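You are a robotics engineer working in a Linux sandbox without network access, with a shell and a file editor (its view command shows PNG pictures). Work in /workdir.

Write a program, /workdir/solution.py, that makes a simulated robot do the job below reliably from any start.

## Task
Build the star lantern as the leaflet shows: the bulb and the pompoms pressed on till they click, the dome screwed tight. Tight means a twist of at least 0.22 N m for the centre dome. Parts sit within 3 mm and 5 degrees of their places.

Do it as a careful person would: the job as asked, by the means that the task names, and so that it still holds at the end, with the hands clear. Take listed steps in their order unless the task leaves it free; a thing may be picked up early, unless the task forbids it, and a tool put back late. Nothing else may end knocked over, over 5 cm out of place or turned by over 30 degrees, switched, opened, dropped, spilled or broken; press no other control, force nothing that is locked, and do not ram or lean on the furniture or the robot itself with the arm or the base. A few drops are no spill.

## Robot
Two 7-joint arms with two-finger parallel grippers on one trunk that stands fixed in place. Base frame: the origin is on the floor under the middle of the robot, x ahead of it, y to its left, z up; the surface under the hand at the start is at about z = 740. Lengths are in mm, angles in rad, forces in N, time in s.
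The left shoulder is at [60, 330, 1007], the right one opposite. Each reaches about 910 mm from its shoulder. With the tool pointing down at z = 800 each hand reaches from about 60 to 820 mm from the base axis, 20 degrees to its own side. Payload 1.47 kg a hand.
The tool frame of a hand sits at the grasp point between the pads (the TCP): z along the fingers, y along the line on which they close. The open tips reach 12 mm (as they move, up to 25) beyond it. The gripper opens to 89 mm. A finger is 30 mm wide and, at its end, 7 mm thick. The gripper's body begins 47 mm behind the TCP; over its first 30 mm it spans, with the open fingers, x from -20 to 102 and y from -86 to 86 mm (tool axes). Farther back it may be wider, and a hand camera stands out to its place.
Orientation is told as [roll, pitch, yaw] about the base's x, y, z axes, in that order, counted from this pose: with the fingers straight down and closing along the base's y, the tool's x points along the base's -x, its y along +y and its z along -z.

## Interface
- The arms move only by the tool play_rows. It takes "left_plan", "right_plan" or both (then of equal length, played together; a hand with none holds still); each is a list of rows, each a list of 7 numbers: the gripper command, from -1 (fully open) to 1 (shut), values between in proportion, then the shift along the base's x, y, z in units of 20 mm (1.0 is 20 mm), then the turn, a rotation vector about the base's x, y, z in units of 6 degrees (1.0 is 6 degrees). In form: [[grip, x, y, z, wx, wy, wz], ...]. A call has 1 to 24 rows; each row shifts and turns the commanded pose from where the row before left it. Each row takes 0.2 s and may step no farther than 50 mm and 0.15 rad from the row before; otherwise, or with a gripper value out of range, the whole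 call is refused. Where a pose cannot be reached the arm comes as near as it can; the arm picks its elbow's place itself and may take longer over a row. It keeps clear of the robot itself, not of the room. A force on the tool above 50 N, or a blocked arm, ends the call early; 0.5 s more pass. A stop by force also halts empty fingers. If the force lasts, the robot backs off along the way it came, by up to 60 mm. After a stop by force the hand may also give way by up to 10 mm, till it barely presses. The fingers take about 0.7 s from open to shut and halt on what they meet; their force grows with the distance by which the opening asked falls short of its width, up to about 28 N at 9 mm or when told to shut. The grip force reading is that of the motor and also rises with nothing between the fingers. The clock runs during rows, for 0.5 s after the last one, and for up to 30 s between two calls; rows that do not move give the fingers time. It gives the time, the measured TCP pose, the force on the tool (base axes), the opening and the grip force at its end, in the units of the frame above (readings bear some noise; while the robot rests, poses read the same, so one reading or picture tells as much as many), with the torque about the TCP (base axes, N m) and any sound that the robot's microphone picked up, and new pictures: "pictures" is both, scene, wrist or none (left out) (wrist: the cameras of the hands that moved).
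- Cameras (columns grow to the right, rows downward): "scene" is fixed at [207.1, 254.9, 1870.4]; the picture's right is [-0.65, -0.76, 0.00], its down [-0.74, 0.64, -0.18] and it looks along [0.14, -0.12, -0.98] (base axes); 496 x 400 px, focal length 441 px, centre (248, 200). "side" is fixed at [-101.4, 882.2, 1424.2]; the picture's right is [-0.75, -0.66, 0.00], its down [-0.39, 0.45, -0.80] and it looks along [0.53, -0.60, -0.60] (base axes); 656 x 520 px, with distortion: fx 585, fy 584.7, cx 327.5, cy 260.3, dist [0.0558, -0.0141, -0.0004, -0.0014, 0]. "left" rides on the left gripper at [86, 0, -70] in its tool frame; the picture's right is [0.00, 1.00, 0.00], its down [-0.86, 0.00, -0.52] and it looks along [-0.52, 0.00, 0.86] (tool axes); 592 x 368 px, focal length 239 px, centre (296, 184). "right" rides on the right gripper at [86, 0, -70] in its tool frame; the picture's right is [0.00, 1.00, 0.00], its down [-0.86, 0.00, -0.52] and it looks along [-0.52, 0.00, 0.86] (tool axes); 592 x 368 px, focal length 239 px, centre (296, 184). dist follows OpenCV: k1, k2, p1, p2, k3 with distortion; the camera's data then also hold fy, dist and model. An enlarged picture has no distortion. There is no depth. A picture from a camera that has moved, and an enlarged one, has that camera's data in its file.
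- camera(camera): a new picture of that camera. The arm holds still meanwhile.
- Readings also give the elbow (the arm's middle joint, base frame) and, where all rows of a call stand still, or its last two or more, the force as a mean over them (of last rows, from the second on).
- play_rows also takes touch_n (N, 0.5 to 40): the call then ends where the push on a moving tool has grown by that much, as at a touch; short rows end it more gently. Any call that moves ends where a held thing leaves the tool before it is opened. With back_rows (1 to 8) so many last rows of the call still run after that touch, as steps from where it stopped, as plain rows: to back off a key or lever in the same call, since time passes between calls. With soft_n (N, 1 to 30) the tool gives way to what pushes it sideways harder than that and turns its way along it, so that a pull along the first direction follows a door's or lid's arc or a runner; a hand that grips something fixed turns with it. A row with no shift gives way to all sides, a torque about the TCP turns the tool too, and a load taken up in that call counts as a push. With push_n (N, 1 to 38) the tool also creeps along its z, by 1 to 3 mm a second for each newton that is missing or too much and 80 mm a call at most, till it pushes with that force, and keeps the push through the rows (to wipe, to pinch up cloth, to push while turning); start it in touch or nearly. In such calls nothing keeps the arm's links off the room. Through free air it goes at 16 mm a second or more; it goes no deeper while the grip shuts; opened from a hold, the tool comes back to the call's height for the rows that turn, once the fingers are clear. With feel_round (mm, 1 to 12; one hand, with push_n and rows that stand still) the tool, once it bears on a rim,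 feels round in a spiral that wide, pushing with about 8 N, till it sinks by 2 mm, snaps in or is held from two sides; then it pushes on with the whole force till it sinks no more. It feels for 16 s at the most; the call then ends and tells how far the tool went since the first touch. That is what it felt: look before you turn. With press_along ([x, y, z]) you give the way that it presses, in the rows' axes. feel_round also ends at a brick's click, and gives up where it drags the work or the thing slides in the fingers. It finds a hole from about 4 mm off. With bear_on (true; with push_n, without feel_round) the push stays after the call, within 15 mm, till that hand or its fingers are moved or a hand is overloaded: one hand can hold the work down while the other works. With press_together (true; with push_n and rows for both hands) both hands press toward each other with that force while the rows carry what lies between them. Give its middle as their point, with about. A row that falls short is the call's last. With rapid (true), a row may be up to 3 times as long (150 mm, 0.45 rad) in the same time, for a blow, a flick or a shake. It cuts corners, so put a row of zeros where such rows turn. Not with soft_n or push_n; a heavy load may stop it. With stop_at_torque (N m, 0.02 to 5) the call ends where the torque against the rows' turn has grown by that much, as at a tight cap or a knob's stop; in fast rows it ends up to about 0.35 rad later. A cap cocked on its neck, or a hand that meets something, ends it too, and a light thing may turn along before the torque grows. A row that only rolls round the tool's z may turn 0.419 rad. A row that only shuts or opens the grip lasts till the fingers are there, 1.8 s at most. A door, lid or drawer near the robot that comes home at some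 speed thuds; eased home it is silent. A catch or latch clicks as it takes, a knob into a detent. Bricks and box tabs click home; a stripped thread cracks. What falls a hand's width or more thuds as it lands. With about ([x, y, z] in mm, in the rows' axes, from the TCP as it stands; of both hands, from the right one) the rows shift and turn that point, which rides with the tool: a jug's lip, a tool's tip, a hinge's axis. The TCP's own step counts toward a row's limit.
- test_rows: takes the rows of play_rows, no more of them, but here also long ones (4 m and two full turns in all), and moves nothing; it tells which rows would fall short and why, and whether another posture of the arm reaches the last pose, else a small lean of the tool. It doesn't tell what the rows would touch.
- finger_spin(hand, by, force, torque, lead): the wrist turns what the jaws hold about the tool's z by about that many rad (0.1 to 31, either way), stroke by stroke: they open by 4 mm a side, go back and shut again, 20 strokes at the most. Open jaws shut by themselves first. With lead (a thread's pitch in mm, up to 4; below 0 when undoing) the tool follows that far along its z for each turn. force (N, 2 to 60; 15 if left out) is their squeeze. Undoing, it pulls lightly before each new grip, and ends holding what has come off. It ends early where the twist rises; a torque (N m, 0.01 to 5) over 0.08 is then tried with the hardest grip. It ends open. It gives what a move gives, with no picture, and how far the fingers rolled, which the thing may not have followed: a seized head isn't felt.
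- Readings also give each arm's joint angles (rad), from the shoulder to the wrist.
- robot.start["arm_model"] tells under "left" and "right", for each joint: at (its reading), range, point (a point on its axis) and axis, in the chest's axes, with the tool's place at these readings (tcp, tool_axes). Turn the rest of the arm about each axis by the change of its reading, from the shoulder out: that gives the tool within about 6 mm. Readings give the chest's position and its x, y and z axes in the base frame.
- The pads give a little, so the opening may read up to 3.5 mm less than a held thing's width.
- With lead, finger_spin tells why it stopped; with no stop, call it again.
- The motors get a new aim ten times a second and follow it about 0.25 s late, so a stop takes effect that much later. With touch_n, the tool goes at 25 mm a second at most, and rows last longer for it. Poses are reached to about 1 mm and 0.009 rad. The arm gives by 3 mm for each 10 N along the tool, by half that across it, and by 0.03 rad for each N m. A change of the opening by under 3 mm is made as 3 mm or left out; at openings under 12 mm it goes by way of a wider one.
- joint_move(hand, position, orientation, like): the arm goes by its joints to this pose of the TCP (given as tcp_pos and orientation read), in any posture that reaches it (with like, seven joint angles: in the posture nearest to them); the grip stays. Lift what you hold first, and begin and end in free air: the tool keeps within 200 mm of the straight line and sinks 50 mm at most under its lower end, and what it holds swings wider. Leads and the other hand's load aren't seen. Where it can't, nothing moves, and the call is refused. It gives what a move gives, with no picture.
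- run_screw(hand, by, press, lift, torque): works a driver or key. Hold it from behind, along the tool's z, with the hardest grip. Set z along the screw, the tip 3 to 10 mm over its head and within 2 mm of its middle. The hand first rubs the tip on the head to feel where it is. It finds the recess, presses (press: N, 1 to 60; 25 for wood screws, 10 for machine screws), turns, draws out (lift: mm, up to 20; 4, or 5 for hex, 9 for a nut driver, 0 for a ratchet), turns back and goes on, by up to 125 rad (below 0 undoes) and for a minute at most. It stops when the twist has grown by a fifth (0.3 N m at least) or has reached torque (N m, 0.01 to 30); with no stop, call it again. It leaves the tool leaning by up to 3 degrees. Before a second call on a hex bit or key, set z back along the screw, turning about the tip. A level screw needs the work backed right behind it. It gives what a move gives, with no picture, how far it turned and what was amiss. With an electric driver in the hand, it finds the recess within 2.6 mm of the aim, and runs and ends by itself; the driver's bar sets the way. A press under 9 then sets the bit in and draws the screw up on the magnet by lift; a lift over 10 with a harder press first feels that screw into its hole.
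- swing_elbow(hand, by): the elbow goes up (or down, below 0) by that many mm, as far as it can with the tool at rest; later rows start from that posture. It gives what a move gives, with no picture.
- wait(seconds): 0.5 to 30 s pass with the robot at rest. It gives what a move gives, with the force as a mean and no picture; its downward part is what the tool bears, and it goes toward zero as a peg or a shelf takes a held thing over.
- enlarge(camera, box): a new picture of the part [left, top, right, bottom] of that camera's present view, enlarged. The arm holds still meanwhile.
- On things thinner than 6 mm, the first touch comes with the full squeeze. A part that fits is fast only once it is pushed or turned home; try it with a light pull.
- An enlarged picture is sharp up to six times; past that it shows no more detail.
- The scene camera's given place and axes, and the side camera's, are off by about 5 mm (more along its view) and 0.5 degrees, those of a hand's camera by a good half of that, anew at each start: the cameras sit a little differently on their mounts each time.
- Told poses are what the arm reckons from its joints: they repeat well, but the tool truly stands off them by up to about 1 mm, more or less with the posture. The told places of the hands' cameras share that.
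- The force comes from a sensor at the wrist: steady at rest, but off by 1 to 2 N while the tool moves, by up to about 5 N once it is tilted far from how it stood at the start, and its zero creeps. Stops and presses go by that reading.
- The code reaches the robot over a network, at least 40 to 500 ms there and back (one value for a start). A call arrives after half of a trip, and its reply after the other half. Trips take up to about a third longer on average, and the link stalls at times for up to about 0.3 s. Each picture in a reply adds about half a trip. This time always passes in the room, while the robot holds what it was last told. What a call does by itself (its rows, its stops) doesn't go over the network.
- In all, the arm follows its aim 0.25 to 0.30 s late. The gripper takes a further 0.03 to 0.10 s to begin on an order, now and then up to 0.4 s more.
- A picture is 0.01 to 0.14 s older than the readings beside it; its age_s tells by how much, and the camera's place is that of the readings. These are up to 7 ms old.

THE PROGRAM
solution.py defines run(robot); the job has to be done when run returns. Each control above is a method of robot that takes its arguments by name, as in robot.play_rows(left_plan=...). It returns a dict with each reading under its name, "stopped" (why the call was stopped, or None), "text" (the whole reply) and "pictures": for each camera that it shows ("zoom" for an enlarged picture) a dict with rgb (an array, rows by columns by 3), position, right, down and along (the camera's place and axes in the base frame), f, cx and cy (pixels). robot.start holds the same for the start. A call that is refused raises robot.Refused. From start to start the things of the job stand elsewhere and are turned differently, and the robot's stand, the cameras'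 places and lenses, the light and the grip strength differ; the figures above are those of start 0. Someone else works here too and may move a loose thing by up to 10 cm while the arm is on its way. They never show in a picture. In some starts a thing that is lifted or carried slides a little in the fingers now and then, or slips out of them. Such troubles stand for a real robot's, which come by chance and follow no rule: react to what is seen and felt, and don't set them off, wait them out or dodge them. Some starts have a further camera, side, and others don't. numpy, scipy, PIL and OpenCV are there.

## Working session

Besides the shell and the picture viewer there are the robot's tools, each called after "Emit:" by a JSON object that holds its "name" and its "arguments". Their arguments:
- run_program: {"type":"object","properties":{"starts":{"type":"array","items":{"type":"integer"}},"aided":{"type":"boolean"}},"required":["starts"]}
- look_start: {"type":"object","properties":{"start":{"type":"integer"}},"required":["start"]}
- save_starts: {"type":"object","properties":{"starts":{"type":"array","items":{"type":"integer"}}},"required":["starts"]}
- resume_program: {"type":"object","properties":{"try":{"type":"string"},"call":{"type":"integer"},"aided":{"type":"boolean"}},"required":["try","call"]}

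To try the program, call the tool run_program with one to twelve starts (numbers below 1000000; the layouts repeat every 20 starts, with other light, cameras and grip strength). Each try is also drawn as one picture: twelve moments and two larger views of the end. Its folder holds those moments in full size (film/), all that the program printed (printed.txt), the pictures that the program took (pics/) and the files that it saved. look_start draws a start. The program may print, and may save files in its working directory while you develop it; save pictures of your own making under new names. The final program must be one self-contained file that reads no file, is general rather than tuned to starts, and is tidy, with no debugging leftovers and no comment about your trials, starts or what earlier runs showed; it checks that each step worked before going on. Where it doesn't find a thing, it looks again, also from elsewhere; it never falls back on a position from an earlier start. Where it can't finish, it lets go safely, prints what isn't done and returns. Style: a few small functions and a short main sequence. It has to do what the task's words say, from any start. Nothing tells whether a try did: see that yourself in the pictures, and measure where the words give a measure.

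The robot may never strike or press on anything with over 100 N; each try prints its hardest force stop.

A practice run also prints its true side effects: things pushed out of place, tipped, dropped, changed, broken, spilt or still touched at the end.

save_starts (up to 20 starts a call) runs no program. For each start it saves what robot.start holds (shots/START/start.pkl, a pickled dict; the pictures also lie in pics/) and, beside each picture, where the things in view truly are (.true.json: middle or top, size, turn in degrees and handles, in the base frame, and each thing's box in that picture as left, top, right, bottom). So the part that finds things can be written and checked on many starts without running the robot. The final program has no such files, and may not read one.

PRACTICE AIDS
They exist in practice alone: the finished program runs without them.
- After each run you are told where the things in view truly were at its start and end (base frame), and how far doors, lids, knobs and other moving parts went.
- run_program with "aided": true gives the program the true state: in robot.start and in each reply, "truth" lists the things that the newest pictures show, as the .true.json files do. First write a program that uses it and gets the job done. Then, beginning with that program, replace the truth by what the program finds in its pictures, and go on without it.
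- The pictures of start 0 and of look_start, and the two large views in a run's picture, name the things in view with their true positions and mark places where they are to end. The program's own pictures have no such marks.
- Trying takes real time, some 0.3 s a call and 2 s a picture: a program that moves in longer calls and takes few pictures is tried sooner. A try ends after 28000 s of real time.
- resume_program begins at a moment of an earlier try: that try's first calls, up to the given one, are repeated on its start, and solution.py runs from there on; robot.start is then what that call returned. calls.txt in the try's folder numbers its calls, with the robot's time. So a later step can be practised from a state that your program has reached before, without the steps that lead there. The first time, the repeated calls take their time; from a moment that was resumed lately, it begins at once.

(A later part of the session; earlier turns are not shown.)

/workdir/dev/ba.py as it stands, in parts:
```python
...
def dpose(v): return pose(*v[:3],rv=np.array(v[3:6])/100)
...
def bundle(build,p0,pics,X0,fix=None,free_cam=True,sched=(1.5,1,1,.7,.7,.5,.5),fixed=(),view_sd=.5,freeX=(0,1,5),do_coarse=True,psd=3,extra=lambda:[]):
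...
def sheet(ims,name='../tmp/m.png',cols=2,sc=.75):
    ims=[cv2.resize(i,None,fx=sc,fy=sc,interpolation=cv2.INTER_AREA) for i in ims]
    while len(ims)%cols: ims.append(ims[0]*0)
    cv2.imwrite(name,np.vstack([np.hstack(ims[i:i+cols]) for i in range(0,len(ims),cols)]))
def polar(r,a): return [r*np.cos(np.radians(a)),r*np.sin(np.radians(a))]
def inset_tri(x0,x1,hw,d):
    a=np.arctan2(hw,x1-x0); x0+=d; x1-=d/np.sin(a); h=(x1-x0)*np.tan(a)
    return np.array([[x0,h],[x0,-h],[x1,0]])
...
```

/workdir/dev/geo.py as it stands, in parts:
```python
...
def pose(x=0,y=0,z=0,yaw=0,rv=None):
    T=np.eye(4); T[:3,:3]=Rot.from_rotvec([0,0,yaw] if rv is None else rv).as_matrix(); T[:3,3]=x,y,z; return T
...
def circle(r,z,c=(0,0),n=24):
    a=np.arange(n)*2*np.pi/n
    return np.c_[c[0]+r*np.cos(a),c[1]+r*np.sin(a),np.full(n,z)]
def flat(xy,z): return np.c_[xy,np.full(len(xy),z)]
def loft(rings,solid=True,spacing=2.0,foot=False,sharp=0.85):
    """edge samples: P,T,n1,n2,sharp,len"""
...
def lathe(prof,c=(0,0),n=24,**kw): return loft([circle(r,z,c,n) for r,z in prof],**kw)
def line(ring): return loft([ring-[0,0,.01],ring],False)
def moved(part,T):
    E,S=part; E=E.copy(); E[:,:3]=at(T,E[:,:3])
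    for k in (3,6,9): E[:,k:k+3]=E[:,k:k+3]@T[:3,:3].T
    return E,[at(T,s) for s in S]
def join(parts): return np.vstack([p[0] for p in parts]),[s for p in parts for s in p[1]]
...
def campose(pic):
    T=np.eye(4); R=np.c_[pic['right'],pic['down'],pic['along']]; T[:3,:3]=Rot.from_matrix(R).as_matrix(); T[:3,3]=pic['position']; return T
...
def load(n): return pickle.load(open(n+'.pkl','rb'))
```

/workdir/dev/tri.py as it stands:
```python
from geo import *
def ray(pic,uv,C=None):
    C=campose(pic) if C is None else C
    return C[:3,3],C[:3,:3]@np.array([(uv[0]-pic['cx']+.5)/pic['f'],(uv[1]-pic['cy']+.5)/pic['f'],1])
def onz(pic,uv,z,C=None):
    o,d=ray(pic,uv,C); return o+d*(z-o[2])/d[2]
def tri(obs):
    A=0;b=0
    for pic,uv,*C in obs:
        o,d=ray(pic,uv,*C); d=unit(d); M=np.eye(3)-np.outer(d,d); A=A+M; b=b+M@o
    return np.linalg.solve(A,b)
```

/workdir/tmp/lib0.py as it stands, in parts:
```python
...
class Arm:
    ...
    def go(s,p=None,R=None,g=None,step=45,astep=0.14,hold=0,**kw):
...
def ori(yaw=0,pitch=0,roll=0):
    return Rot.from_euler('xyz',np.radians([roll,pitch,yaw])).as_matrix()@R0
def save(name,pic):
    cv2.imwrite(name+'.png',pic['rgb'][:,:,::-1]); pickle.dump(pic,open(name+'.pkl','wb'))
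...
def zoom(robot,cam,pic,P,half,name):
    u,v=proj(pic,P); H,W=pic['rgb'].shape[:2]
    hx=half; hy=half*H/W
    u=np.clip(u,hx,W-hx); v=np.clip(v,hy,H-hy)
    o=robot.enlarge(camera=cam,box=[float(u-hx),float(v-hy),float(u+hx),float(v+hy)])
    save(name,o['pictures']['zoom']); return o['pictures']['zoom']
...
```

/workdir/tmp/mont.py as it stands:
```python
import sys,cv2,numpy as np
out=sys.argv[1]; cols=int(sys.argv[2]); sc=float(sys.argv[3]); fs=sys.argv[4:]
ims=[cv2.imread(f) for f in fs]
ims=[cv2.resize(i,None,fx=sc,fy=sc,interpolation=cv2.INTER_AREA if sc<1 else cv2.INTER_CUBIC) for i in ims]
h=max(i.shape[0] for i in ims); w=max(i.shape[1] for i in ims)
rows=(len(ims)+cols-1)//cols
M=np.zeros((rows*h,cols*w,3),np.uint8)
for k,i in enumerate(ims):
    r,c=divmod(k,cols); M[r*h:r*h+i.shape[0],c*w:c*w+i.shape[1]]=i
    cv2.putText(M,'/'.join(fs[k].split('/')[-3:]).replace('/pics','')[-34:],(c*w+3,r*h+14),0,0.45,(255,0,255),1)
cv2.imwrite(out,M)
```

View /workdir/tmp/m.png

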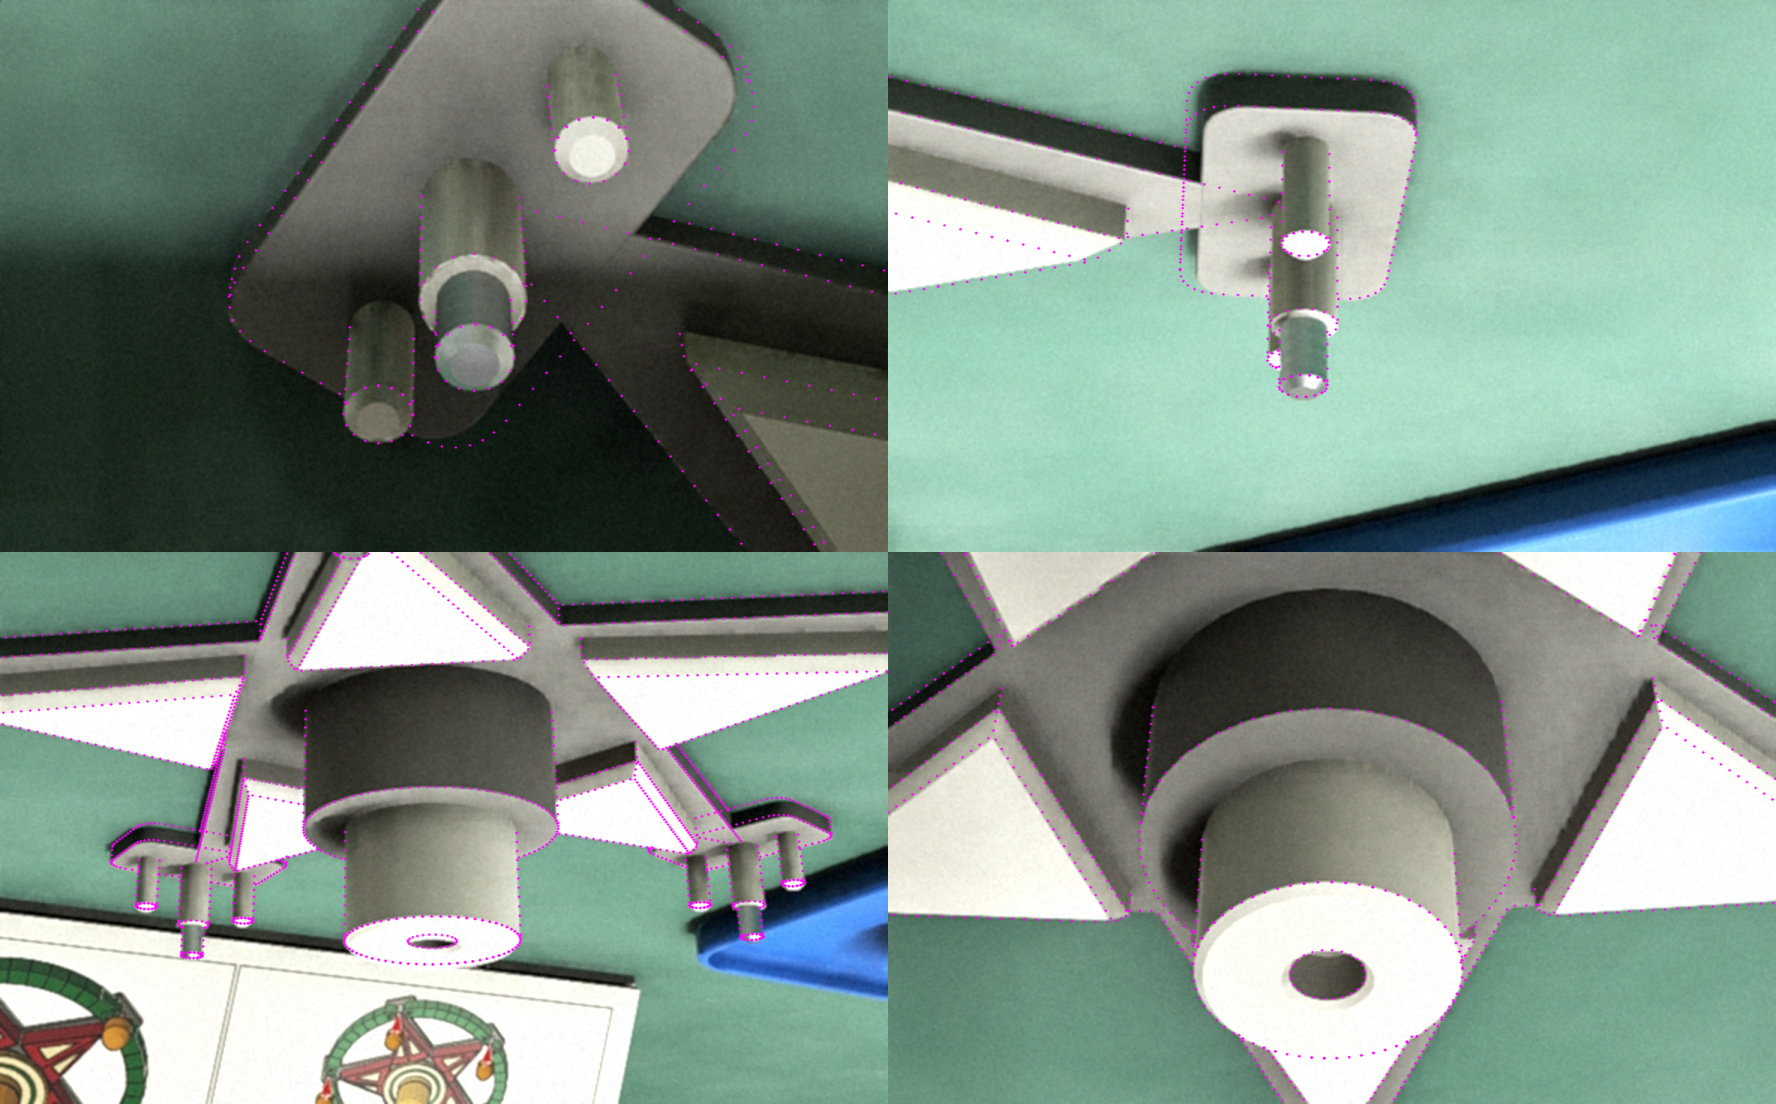

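```bash
cd /workdir/dev; cat > ba1.py <<'E'
from ba import *
def frame(p):
    h=p['h']; c=p['pc']
    pad=np.array([np.add(polar(c,a+90*q),[(p['p1']-c) if q in(0,3) else (p['p0']+c),(p['pw']-c)*(1 if q<2 else -1)]) for q in range(4) for a in (0,30,60,90)])
    sides=np.array([[p['ri']*np.cos(np.pi/5),-p['ri']*np.sin(np.pi/5)],[112.5,-p['sw']],[112.5,p['sw']],[p['ri']*np.cos(np.pi/5),p['ri']*np.sin(np.pi/5)]])
    E,S=line(flat(sides,h)); E=E[abs(E[:,3])>.5]
    b=lambda d,z: flat(inset_tri(p['b0'],p['b1'],p['bw'],d),z)
    arm=join([(E,S),loft([flat(pad,0),flat(pad,h)],sharp=.7),loft([b(0,h),b(0,p['bh']-p['bv']),b(p['bc'],p['bh'])],sharp=.95),
        lathe([(p['mr'],h),(p['mr'],p['mh'])],(p['R'],0),16),lathe([(p['sr'],p['mh']),(p['sr'],p['sh'])],(p['R'],0),16)]+
        [lathe([(p['pr'],h),(p['pr'],p['ph'])],(p['px'],s*p['py']),16) for s in(1,-1)])
    return join([lathe([(p['hr'],h),(p['hr'],p['hh'])],n=32),lathe([(p['nr'],p['hh']),(p['nr'],p['nh'])],n=32),line(circle(p['so'],p['nh']))]+[moved(arm,pose(yaw=k*2*np.pi/5)) for k in range(5)])
D='../runs/004_start0/'
ns=[f'f{y}_{e}_z0' for y in (10,90,180,270) for e in (90,60)]+['pad_a_z0','pad_b_z0','pad_c_z0','pad_d_z0','pad_d_z1','pad_e_z0','pad_e_z1','pad_e_z2']
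pics=[load(D+n) for n in ns]+[load('../runs/003_start0/frame_side_z60')]
p0=dict(h=5,pc=4,p0=113,p1=137,pw=22.1,sw=5,ri=51.3,b0=44,b1=104,bw=24.2,bh=13,bv=3,bc=1.5,mr=4,mh=21,R=125,sr=2.9,sh=29,pr=2.8,ph=18,px=124.2,py=14.2,hr=27,hh=31.5,nr=18.2,nh=55,so=5)
ims,fix=bundle(frame,p0,pics,pose(492.2,225.1,740,np.radians(1)),fix=[1.1,1,4.5,.63,-.16,0],sched=(1,.7,.7,.7,.5,.5,.5,.4,.4),freeX=(0,1,2,5),psd=.5,fixed=('h',))
E
time python3 ba1.py | head -5
python3 - <<'E'
from ba import *
F=dpose([1.09,1.02,4.6,.64,-.17,-.03])
def P(n,r=3):
    p=load(f'../runs/00{r}_start0/'+n); return p,campose(p)@F
def T(*obs): return tri([(p,uv,C) for (p,C),uv in obs])
t,s,a=P('pt_top_z90'),P('pt_side_z80'),P('bulb_a_z1',4)
print('corner1',T((t,(749-592,432-368)),(s,(1334-1184,470-368))))
print('corner2',T((t,(979-592,404-368)),(s,(1582-1184,447-368))))
print('apex',T((t,(899-592,703-368)),(s,(1492-1184,653-368))))
print('peak',T((t,(864-592,428-368)),(s,(1458-1184,499-368))))
print('foot',onz(s[0],(1342-1184,427-368),744,s[1]),onz(s[0],(1575-1184,403-368),744,s[1]))
b1,b2,b3=P('bulb_side_z50'),P('bulb_a_z0',4),P('bulb_b_z0',4)
print('bulb dome centre',T((b1,(236,480-368)),(b2,(264,955-736))))
h1,h2=P('halo_top_z110'),P('halo_side_z80')
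print('halo collar',T((h1,(292,924-736)),(h2,(885-592,935-736))),'disc',T((h1,(292,918-736)),(h2,(885-592,880-736))))
d1,d2=P('dome_top_z90'),P('dome_side_z80')
print('dome rim',T((d1,(1430-1184,910-736)),(d2,(252,1300-1104))))
E
```

```text
med res 0.17634561426113388
{'pc': 5.04, 'p0': 112.19, 'p1': 137.09, 'pw': 21.88, 'sw': 4.96, 'ri': 51.25, 'b0': 43.7, 'b1': 103.53, 'bw': 24.19, 'bh': 13.61, 'bv': 3.2, 'bc': 1.53, 'mr': 4.11, 'mh': 21.22, 'R': 125.1, 'sr': 2.85, 'sh': 29.35, 'pr': 2.76, 'ph': 18.43, 'px': 124.3, 'py': 14.2, 'hr': 27.09, 'hh': 31.97, 'nr': 18.19, 'nh': 55.42, 'so': 5.09}
pose [492.2  225.17 739.57] [-0.    0.    1.03]
cam [ 1.11  0.95  5.19  0.6  -0.17 -0.02]
[[-0.02 -0.26  0.03 -0.08  0.11 -0.03]
corner1 [426.66 500.2  760.64]
corner2 [420.03 556.4  760.98]
apex [492.88 536.74 760.82]
peak [427.31 528.69 770.1 ]
foot [426.89 500.09 744.  ] [420.11 556.05 744.  ]
bulb dome centre [442.82 442.56 767.6 ]
halo collar [558.31 583.96 755.87] disc [559.28 584.24 734.79]
dome rim [556.26 458.78 776.27]
real	0m14.231s
user	0m16.891s
sys	0m0.516s
```

```bash
cd /workdir/dev; cat > ba2.py <<'E'
from ba import *
FX=[1.11,.95,5.0,.6,-.17,-.02]
def L(*ns): return [load('../runs/00'+n[0]+'_start0/'+n[1:]) for n in ns]
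def point(p):
    t=np.array([[0,p['w']],[0,-p['w']],[p['l'],0]])
    return loft([flat(t,0),flat(t,p['h']),flat(t*1e-3+[p['px'],0],p['ph'])],sharp=.97,foot=True)
def halo(p):
    return join([lathe([(p['r'],0),(p['r'],p['h'])],n=48),lathe([(p['cr'],p['h']),(p['cr'],p['ch'])],n=32,foot=True)]+[line(circle(p[k],p['h'],n=48)) for k in('r1','r2','r3')]+[line(circle(p['ir'],p['ch'],n=32))])
def dome(p):
    return lathe([(p['r'],0),(p['r'],p['h']),(p['r']*.85,p['h1']),(p['r']*.5,p['h2']),(.1,p['h3'])],foot=True,sharp=.8)
def pom(p):
    return lathe([(p['r0'],0),(p['r0'],p['h0']),(p['r1'],p['h0']+.5),(p['r2'],14),(p['r3'],18),(p['r4'],21.5),(4,p['h5']),(.1,24)],foot=True,sharp=.6)
def bulb(p):
    return lathe([(p['r'],p['z0']),(p['r'],p['z1']),(p['r'],p['z2']),(p['r3'],p['z2']+3.5),(p['r4'],p['z2']+6.5),(.1,p['z5'])],foot=True,sharp=.6)
def bulb2(p): return join([bulb(p),line(circle(p['r']+.05,p['z1'])),lathe([(p['hr'],0),(p['hr'],p['hh'])],foot=True)])
def arc(p):
    A=np.arcsin(p['c']/p['R']); x0=p['R']*np.cos(A); a=np.linspace(-A,A,9)
    o=np.r_[np.c_[np.cos(a),np.sin(a)]*(p['R']+p['w'])-[x0,0],np.c_[np.cos(a),np.sin(a)][::-1]*(p['R']-p['w'])-[x0,0]]
    E,S=loft([flat(o,0),flat(o,p['h'])],False); E=E[np.hypot(E[:,0],abs(E[:,1])-p['c'])>10]
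    return join([(E,S)]+[q for s in(1,-1) for q in (lathe([(p['er'],0),(p['er'],p['eh'])],(0,s*p['c'])),line(circle(p['hr'],p['eh'],(0,s*p['c']),16)))])
out=[]
kw=dict(fix=FX,free_cam=False,sched=(1.5,1.2,1,1,.7,.7,.5,.5),psd=1.5,view_sd=.3)
ims,_=bundle(point,dict(w=28,l=69.3,h=17,px=4.3,ph=26),L('3pt_top_z90','3pt_side_z80','4bulb_a_z1'),pose(423.3,528.3,744,np.radians(7)),**kw); out+=ims[1:2]
ims,_=bundle(halo,dict(r=48,h=4.5,cr=24.3,ch=14,r1=45.5,r2=36.8,r3=33,ir=18.8),L('3halo_top_z110','3halo_side_z80','4bulb_a_z3'),pose(558.3,584,744),freeX=(0,1),**kw); out+=ims[1:2]
ims,_=bundle(dome,dict(r=23,h=39,h1=43,h2=47.5,h3=49),L('3dome_top_z90','3dome_side_z80','4bulb_a_z2'),pose(556.3,458.8,744),freeX=(0,1),**kw); out+=ims[2:3]
ims,_=bundle(bulb2,dict(r=8.5,z0=10,z1=21,z2=27,r3=7.5,r4=5,z5=35.5,hr=12,hh=9),L('3bulb_side_z50','4bulb_a_z0','4bulb_b_z0'),pose(442.8,442.6,744),freeX=(0,1),**kw); out+=ims[1:2]
kw.update(fix=None,free_cam=True)
ims,fx=bundle(arc,dict(R=125,c=61.5,w=8.5,h=15.5,er=8.2,eh=16,hr=3.3),L('3arc_top_z110','3arc_side_z90','4pom_a_z1'),pose(466,-49.3,744,np.radians(-4.7)),**kw); out+=ims[1:2]
kw.update(fix=fx,free_cam=False)
ims,_=bundle(pom,dict(r0=12.3,h0=10,r1=12.4,r2=12.3,r3=10.8,r4=7.5,h5=23.4),L('3pom_top_z50','3pom_side_z50','4pom_a_z0'),pose(465,-178,744),freeX=(0,1),**kw); out+=ims[2:3]
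sheet(out,cols=3,sc=.55)
E
python3 ba2.py | grep -v '^ *\['
```

```text
med res 0.07862439968589746
{'w': 28.04, 'l': 69.05, 'h': 17.54, 'px': 4.43, 'ph': 26.41}
pose [423.42 528.16 744.  ] [-0.   -0.    6.98]
cam [ 1.11  0.95  5.    0.6  -0.17 -0.02]
med res 0.07351739957147847
{'r': 48.19, 'h': 4.63, 'cr': 24.41, 'ch': 14.26, 'r1': 45.65, 'r2': 36.92, 'r3': 33.11, 'ir': 18.49}
pose [557.79 583.82 744.  ] [ 0. -0. -0.]
cam [ 1.11  0.95  5.    0.6  -0.17 -0.02]
med res 0.10860421977953258
{'r': 23.81, 'h': 36.23, 'h1': 41.81, 'h2': 45.78, 'h3': 49.0}
pose [555.92 458.97 744.  ] [0. 0. 0.]
cam [ 1.11  0.95  5.    0.6  -0.17 -0.02]
med res 0.05416068334227768
{'r': 8.08, 'z0': 9.06, 'z1': 19.06, 'z2': 25.3, 'r3': 6.44, 'r4': 3.34, 'z5': 34.52, 'hr': 10.97, 'hh': 8.54}
pose [443.53 442.78 744.  ] [-0. -0. -0.]
cam [ 1.11  0.95  5.    0.6  -0.17 -0.02]
med res 0.08734450353037802
{'R': 125.28, 'c': 61.56, 'w': 8.51, 'h': 16.23, 'er': 8.44, 'eh': 16.09, 'hr': 2.91}
pose [465.93 -51.11 744.  ] [ 0.    0.   -4.59]
cam [-0.75 -1.58 -5.94 -0.3   0.23  0.08]
med res 0.03877912734209378
{'r0': 12.73, 'h0': 11.64, 'r1': 12.71, 'r2': 12.62, 'r3': 11.0, 'r4': 8.61, 'h5': 24.11}
pose [ 465.04 -179.67  744.  ] [-0.  0.  0.]
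cam [-0.75 -1.58 -5.94 -0.3   0.23  0.08]
```

View /workdir/tmp/m.png

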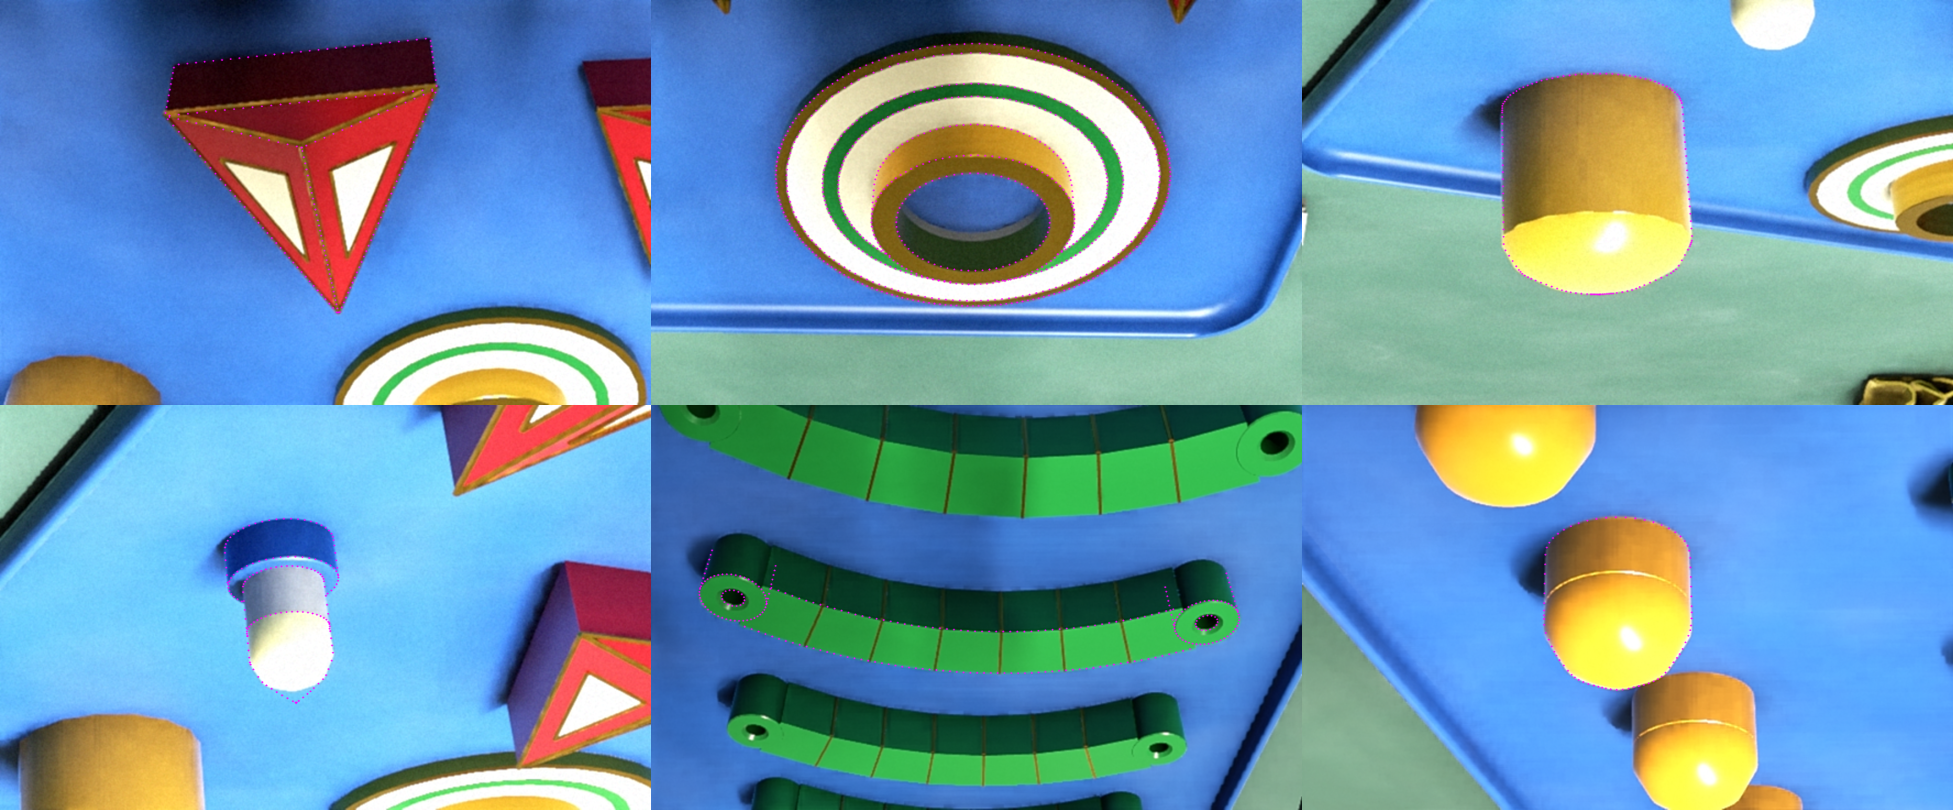

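```bash
cd /workdir
cat >> tmp/lib0.py <<'E'
def tip(w): return 12+np.sqrt(55**2-(w/2-8.9)**2)-42.04
def G(w): return float(np.clip(1-2*w/89.,-1,1))
def rep(A,tag):
    o=A.o; s=A.side
    std=('time_s','left_','right_','chest','left joints','right joints')
    print(tag,'t',o['time_s'],'pos',A.pos,'err',np.round(A.pos-A.p,1),np.round(np.degrees(Rot.from_matrix(A.rot@A.R.T).as_rotvec()),2),'F',o[s+'_force'],'T',o[s+'_torque'],'w',o[s+'_width'],'g',o[s+'_grasp_force'],'|',o['stopped'],'|',[l for l in o['text'].split('\n') if not l.startswith(std)])
def settle(A,p,R,n=2):
    A.go(p,R)
    for i in range(n):
        A.p=A.pos.copy(); A.R=A.rot.copy(); A.go(p,R)
def snap(A,name,half=80,P=None):
    pic=A.r.camera(camera=A.side)['pictures'][A.side] if 0 else None
    u,v=296,235
    o=A.r.enlarge(camera=A.side,box=[u-half,v-half*368/592,u+half,v+half*368/592]); save(name,o['pictures']['zoom'])
def side(robot,name,P,half=60,cam='side'):
    zoom(robot,cam,robot.start['pictures'][cam],P,half,name)
E
cat tmp/lib0.py > solution.py; cat >> solution.py <<'E'
def run(robot):
    L=Arm(robot,'left'); Rr=Arm(robot,'right')
    R=ori(20)
    L.go([443.5,442.8,850],R,g=G(40)); rep(L,'above')
    L.go(hold=3); rep(L,'hold')
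    for i in range(3):
        L.p=L.pos.copy(); L.R=L.rot.copy(); L.go([443.5,442.8,850],R); rep(L,'corr')
    L.go([443.5,442.8,781],R); rep(L,'down')
    for i in range(2):
        L.p=L.pos.copy(); L.R=L.rot.copy(); L.go([443.5,442.8,781],R); rep(L,'corr')
    L.go(g=1.); rep(L,'shut'); print(L.o['text']); print(list(L.o))
    L.go([443.5,442.8,850],R); rep(L,'lift'); snap(L,'a0'); side(robot,'a1',[443.5,442.8,825],55)
    hub=np.array([492.2,225.2,0])
    settle(L,hub+[0,0,840],R); rep(L,'over'); snap(L,'a2')
    L.go(hub+[0,0,815],step=2,touch_n=4); rep(L,'touch'); snap(L,'a3')
    for i in range(10):
        L.go(L.p-[0,0,1.5]); rep(L,'press')
        if 'click' in L.o['text'] or abs(L.o['left_force'][2])>38: break
    snap(L,'a4')
    L.go(g=G(40)); rep(L,'open'); L.go(L.p+[0,0,50]); snap(L,'a5')
    # point by base and apex
    b=np.array([423.4,528.2,0]); d=np.array([np.cos(np.radians(7)),np.sin(np.radians(7)),0])
    c=b+34.5*d; R=ori(97)
    L.go(c+[0,0,850],R,g=G(84)); settle(L,c+[0,0,744+6+tip(69)],R,1); rep(L,'at point')
    L.go(g=1.); rep(L,'shut'); snap(L,'a6',150)
    L.go(c+[0,0,830]); rep(L,'lift'); snap(L,'a7',150); side(robot,'a8',c+[0,0,820],55)
    d=np.array([np.cos(np.radians(1)),np.sin(np.radians(1)),0]); c=hub+d*(41.2+34.5); R=ori(91)
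    L.go(c+[0,0,840],R); rep(L,'over'); settle(L,c+[0,0,790],R); rep(L,'over'); snap(L,'a9',150)
    L.go(c+[0,0,765],step=2,touch_n=4); rep(L,'touch'); snap(L,'a10',150)
    L.go(g=G(77)); rep(L,'open'); L.go(L.p+[0,0,60]); snap(L,'a11',150)
E
```

```text
(no output)
```

Emit:
{"name": "run_program", "arguments": {"starts": [0]}}

```text
start 0: the program ran to its end; ended at 50 s after 50 calls; force stops 0; side effects: none; picture: runs/005_start0/film.png
truly, at the start (base frame, mm): lantern frame middle [500.0, 225.0, 768.0], turned -89.0 degrees; star point middle [359.0, 618.0, 757.0], turned -9.0 degrees; ring arc middle [362.0, -42.0, 752.0], turned -5.0 degrees; star point middle [357.0, 531.0, 757.0], turned -5.0 degrees; ring arc middle [418.0, -46.0, 752.0], turned -5.0 degrees; star point middle [356.0, 444.0, 757.0], turned -1.0 degrees; ring arc middle [474.0, -50.0, 752.0], turned -5.0 degrees; star point middle [459.0, 620.0, 757.0], turned 3.0 degrees; ring arc middle [529.0, -55.0, 752.0], turned -5.0 degrees; star point middle [457.0, 533.0, 757.0], turned 7.0 degrees; ring arc middle [585.0, -59.0, 752.0], turned -5.0 degrees; halo disc middle [558.0, 584.0, 751.0], turned -91.0 degrees; pompom middle [349.0, -169.0, 756.0], turned -95.0 degrees; pompom middle [407.0, -174.0, 756.0], turned -95.0 degrees; pompom middle [465.0, -178.0, 756.0], turned -95.0 degrees; pompom middle [522.0, -183.0, 756.0], turned -95.0 degrees
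truly, at the end (base frame, mm): lantern frame middle [500.0, 225.0, 768.0], turned -89.0 degrees; star point middle [359.0, 618.0, 757.0], turned -9.0 degrees; ring arc middle [362.0, -42.0, 752.0], turned -5.0 degrees; star point middle [357.0, 531.0, 757.0], turned -5.0 degrees; ring arc middle [418.0, -46.0, 752.0], turned -5.0 degrees; star point middle [356.0, 444.0, 757.0], turned -1.0 degrees; ring arc middle [474.0, -50.0, 752.0], turned -5.0 degrees; star point middle [459.0, 619.0, 757.0], turned 3.0 degrees; ring arc middle [529.0, -55.0, 752.0], turned -5.0 degrees; star point middle [568.0, 226.0, 758.0], turned 1.0 degrees; ring arc middle [585.0, -59.0, 752.0], turned -5.0 degrees; halo disc middle [558.0, 584.0, 751.0], turned -91.0 degrees; pompom middle [349.0, -169.0, 756.0], turned -95.0 degrees; pompom middle [407.0, -174.0, 756.0], turned -95.0 degrees; pompom middle [465.0, -178.0, 756.0], turned -95.0 degrees; pompom middle [522.0, -183.0, 756.0], turned -95.0 degrees
6.0 g 28.2 | None | []
press t 24.2 pos [493.8 224.5 825.6] err [ 1.1 -0.8  5.9] [ 0.04 -0.11 -0.  ] F [-3.0, 1.1, 13.9] T [0.11, 0.08, 0.0] w 16.0 g 28.1 | None | []
press t 25.1 pos [493.8 224.4 825.5] err [ 1.1 -0.9  7.3] [ 0.1  -0.27  0.11] F [-2.2, 1.7, 15.5] T [0.12, 0.08, 0.0] w 16.0 g 28.3 | None | []
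press t 26.0 pos [493.5 224.3 824.3] err [ 0.8 -1.   7.6] [ 0.08 -0.22  0.11] F [-4.1, 2.7, 19.5] T [0.14, 0.15, 0.0] w 16.0 g 28.0 | None | ['heard: snap']
press t 26.8 pos [494.2 224.1 824.3] err [ 1.5 -1.2  9.1] [ 0.08 -0.22  0.11] F [-4.5, 2.7, 21.3] T [0.13, 0.14, -0.01] w 16.0 g 27.8 | None | []
press t 27.7 pos [494.2 224.1 824.3] err [ 1.5 -1.2 10.6] [ 0.1  -0.27  0.11] F [-5.0, 3.3, 24.1] T [0.14, 0.19, -0.01] w 16.0 g 27.6 | None | []
press t 28.5 pos [494.4 224.3 823.8] err [ 1.7 -1.  11.6] [ 0.1  -0.27  0.11] F [-6.6, 4.4, 27.4] T [0.11, 0.18, 0.02] w 16.0 g 28.2 | None | []
press t 29.4 pos [494.8 224.3 822.3] err [ 2.1 -1.  11.6] [ 0.1  -0.27  0.11] F [-6.9, 4.6, 28.4] T [0.1, 0.14, 0.01] w 16.0 g 27.6 | None | []
open t 31.4 pos [494.5 224.4 822.2] err [ 1.8 -0.9 11.5] [ 0.14 -0.38  0.11] F [0.3, 0.0, -0.1] T [-0.01, 0.05, 0.0] w 39.7 g 0.1 | None | []
at point t 37.2 pos [457.9 532.7 768.6] err [ 0.3  0.3 -0. ] [ 0.21 -0.26  0.12] F [0.3, 0.0, -0.5] T [-0.01, 0.05, -0.01] w 84.0 g 0.1 | None | []
shut t 39.1 pos [457.9 532.7 768.7] err [0.3 0.3 0.1] [ 0.13 -0.16  0.12] F [0.2, -0.2, -0.3] T [0.02, 0.02, -0.01] w 68.8 g 27.4 | None | []
lift t 40.3 pos [457.5 532.2 829.9] err [-0.1 -0.2 -0.1] [ 0.13 -0.16  0.12] F [-0.4, 0.1, -0.3] T [-0.01, -0.06, -0.01] w 68.8 g 27.7 | None | []
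over t 43.0 pos [567.9 226.6 839.9] err [ 0.   0.1 -0.1] [-0.11 -0.12 -0.01] F [-0.3, 0.0, -1.1] T [0.01, -0.03, 0.0] w 68.8 g 28.0 | None | []
over t 45.8 pos [567.3 226.1 789.4] err [-0.6 -0.4 -0.6] [ 0.12 -0.06 -0.01] F [0.5, -0.1, -0.1] T [0.01, 0.07, 0.0] w 68.8 g 27.9 | None | []
touch t 47.9 pos [567.6 226.5 781.3] err [0. 0. 0.] [0. 0. 0.] F [-0.6, 0.3, -0.3] T [-0.04, -0.05, -0.01] w 68.8 g 28.4 | stopped in row 7 (left hand): the force on the tool changed by as much as was asked; the commanded pose now lies on the row's line, as far along as the tool got | ["stopped in row 7 (left hand): the force on the tool changed by as much as was asked; the commanded pose now lies on the row's line, as far along as the tool got"]
open t 49.2 pos [568.2 227.  782.6] err [0.6 0.5 1.3] [0. 0. 0.] F [-0.2, -0.2, -0.1] T [0.03, -0.04, -0.01] w 77.1 g 0.0 | None | []
```

```bash
cd /workdir; F=runs/005_start0; cat $F/printed.txt | grep -v '^right\|^chest'; python3 tmp/mont.py tmp/m2.png 4 .8 $F/a{0,1,2,3,4,5,6,7,8,9,10,11}.png
```

```text
above t 2.9 pos [443.6 441.4 849.9] err [ 0.1 -1.4 -0.1] [ 0.07  0.15 -0.12] F [0.1, -0.1, -0.3] T [0.01, 0.01, 0.0] w 40.0 g 0.0 | None | []
hold t 5.1 pos [443.5 443.  849.8] err [ 0.   0.2 -0.2] [-0.04  0.11 -0.12] F [0.1, -0.1, -0.2] T [0.01, 0.01, 0.0] w 40.0 g 0.2 | None | []
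corr t 6.0 pos [443.6 442.9 849.7] err [ 0.1  0.1 -0.3] [ 0.07  0.15 -0.12] F [-0.1, 0.0, -0.4] T [0.0, -0.03, 0.0] w 40.0 g 0.0 | None | []
corr t 6.8 pos [443.3 441.5 850.8] err [-0.2 -1.3  0.8] [-0.34 -0.25  0.4 ] F [-0.3, -0.2, -0.3] T [0.02, -0.03, -0.01] w 40.0 g 0.1 | None | []
corr t 7.6 pos [443.5 443.3 849.5] err [ 0.   0.5 -0.5] [ 0.37 -0.17 -0.12] F [0.2, -0.3, -0.3] T [0.04, 0.02, 0.0] w 40.0 g 0.1 | None | []
down t 9.9 pos [443.6 443.3 780.2] err [ 0.1  0.5 -0.8] [ 0.23  0.21 -0.06] F [0.1, -0.3, 0.3] T [0.03, 0.0, 0.0] w 40.0 g 0.1 | None | []
corr t 10.8 pos [443.3 443.3 781.6] err [-0.2  0.5  0.6] [-0.01 -0.31 -0.12] F [-0.1, -0.2, -0.1] T [0.03, -0.01, 0.0] w 40.0 g 0.1 | None | []
corr t 11.6 pos [444.2 442.8 781.4] err [0.7 0.  0.4] [ 0.27  0.1  -0.12] F [0.0, -0.3, -0.2] T [0.04, 0.0, -0.01] w 40.0 g 0.0 | None | []
shut t 12.9 pos [443.4 441.9 781.5] err [-0.1 -0.9  0.5] [ 0.27  0.1  -0.12] F [-0.3, -0.1, -0.3] T [0.02, -0.04, 0.0] w 16.0 g 27.6 | None | []
time_s: 12.9
left_tcp_pos: [443.4, 441.9, 781.5]
left_orientation: [0.005, 0.0, 0.347]
left_force: [-0.3, -0.1, -0.3]
left_mean force: [-0.16, -0.17, -0.21]
left_torque: [0.02, -0.04, 0.0]
left_width: 16.0
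left_grasp_force: 27.6
left_joint angles: [1.478, -0.642, -1.799, 2.433, -0.955, 0.805, -2.395]
left_elbow: [94.1, 519.1, 1235.0]
left joints allow a turn about the tool's z of: [0.698, -6.109]
['stopped', 'text', 'time_s', 'left_tcp_pos', 'left_orientation', 'left_force', 'left_mean force', 'left_torque', 'left_width', 'left_grasp_force', 'left_joint angles', 'left_elbow', 'right_tcp_pos', 'right_orientation', 'right_force', 'right_mean force', 'right_torque', 'right_width', 'right_grasp_force', 'right_joint angles', 'right_elbow', "left joints allow a turn about the tool's z of", 'chest position', 'chest axes', 'pictures']
lift t 13.9 pos [443.4 442.4 850.4] err [-0.1 -0.4  0.4] [ 0.11  0.04 -0.  ] F [0.1, 0.1, -0.2] T [-0.01, 0.01, -0.01] w 16.0 g 28.0 | None | []
over t 17.8 pos [491.9 224.7 840.5] err [-0.3 -0.5  0.5] [ 0.07  0.15 -0.  ] F [0.0, -0.2, -0.1] T [0.02, 0.0, 0.0] w 16.0 g 28.7 | None | []
touch t 20.5 pos [492.7 225.3 825.7] err [0. 0. 0.] [0. 0. 0.] F [0.3, -0.3, 0.2] T [0.04, 0.02, 0.0] w 16.0 g 27.6 | stopped in row 10 (left hand): the force on the tool changed by as much as was asked; the commanded pose now lies on the row's line, as far along as the tool got | ["stopped in row 10 (left hand): the force on the tool changed by as much as was asked; the commanded pose now lies on the row's line, as far along as the tool got"]
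press t 21.6 pos [492.9 225.2 825.7] err [ 0.2 -0.1  1.5] [-0.    0.    0.11] F [-0.5, -0.1, 2.5] T [0.06, 0.0, 0.0] w 16.0 g 27.6 | None | []
press t 22.5 pos [493.4 224.8 825.7] err [ 0.7 -0.5  3. ] [ 0.04 -0.11 -0.  ] F [-1.3, 0.5, 7.2] T [0.06, 0.07, 0.0] w 16.0 g 27.8 | None | []
press t 23.4 pos [493.4 224.6 825.7] err [ 0.7 -0.7  4.5] [ 0.08 -0.22  0.11] F [-0.9, 1.3, 9.1] T [0.09, 0.04, 0.0] w 16.0 g 28.2 | None | []
press t 24.2 pos [493.8 224.5 825.6] err [ 1.1 -0.8  5.9] [ 0.04 -0.11 -0.  ] F [-3.0, 1.1, 13.9] T [0.11, 0.08, 0.0] w 16.0 g 28.1 | None | []
press t 25.1 pos [493.8 224.4 825.5] err [ 1.1 -0.9  7.3] [ 0.1  -0.27  0.11] F [-2.2, 1.7, 15.5] T [0.12, 0.08, 0.0] w 16.0 g 28.3 | None | []
press t 26.0 pos [493.5 224.3 824.3] err [ 0.8 -1.   7.6] [ 0.08 -0.22  0.11] F [-4.1, 2.7, 19.5] T [0.14, 0.15, 0.0] w 16.0 g 28.0 | None | ['heard: snap']
press t 26.8 pos [494.2 224.1 824.3] err [ 1.5 -1.2  9.1] [ 0.08 -0.22  0.11] F [-4.5, 2.7, 21.3] T [0.13, 0.14, -0.01] w 16.0 g 27.8 | None | []
press t 27.7 pos [494.2 224.1 824.3] err [ 1.5 -1.2 10.6] [ 0.1  -0.27  0.11] F [-5.0, 3.3, 24.1] T [0.14, 0.19, -0.01] w 16.0 g 27.6 | None | []
press t 28.5 pos [494.4 224.3 823.8] err [ 1.7 -1.  11.6] [ 0.1  -0.27  0.11] F [-6.6, 4.4, 27.4] T [0.11, 0.18, 0.02] w 16.0 g 28.2 | None | []
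press t 29.4 pos [494.8 224.3 822.3] err [ 2.1 -1.  11.6] [ 0.1  -0.27  0.11] F [-6.9, 4.6, 28.4] T [0.1, 0.14, 0.01] w 16.0 g 27.6 | None | []
open t 31.4 pos [494.5 224.4 822.2] err [ 1.8 -0.9 11.5] [ 0.14 -0.38  0.11] F [0.3, 0.0, -0.1] T [-0.01, 0.05, 0.0] w 39.7 g 0.1 | None | []
at point t 37.2 pos [457.9 532.7 768.6] err [ 0.3  0.3 -0. ] [ 0.21 -0.26  0.12] F [0.3, 0.0, -0.5] T [-0.01, 0.05, -0.01] w 84.0 g 0.1 | None | []
shut t 39.1 pos [457.9 532.7 768.7] err [0.3 0.3 0.1] [ 0.13 -0.16  0.12] F [0.2, -0.2, -0.3] T [0.02, 0.02, -0.01] w 68.8 g 27.4 | None | []
lift t 40.3 pos [457.5 532.2 829.9] err [-0.1 -0.2 -0.1] [ 0.13 -0.16  0.12] F [-0.4, 0.1, -0.3] T [-0.01, -0.06, -0.01] w 68.8 g 27.7 | None | []
over t 43.0 pos [567.9 226.6 839.9] err [ 0.   0.1 -0.1] [-0.11 -0.12 -0.01] F [-0.3, 0.0, -1.1] T [0.01, -0.03, 0.0] w 68.8 g 28.0 | None | []
over t 45.8 pos [567.3 226.1 789.4] err [-0.6 -0.4 -0.6] [ 0.12 -0.06 -0.01] F [0.5, -0.1, -0.1] T [0.01, 0.07, 0.0] w 68.8 g 27.9 | None | []
touch t 47.9 pos [567.6 226.5 781.3] err [0. 0. 0.] [0. 0. 0.] F [-0.6, 0.3, -0.3] T [-0.04, -0.05, -0.01] w 68.8 g 28.4 | stopped in row 7 (left hand): the force on the tool changed by as much as was asked; the commanded pose now lies on the row's line, as far along as the tool got | ["stopped in row 7 (left hand): the force on the tool changed by as much as was asked; the commanded pose now lies on the row's line, as far along as the tool got"]
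open t 49.2 pos [568.2 227.  782.6] err [0.6 0.5 1.3] [0. 0. 0.] F [-0.2, -0.2, -0.1] T [0.03, -0.04, -0.01] w 77.1 g 0.0 | None | []
```

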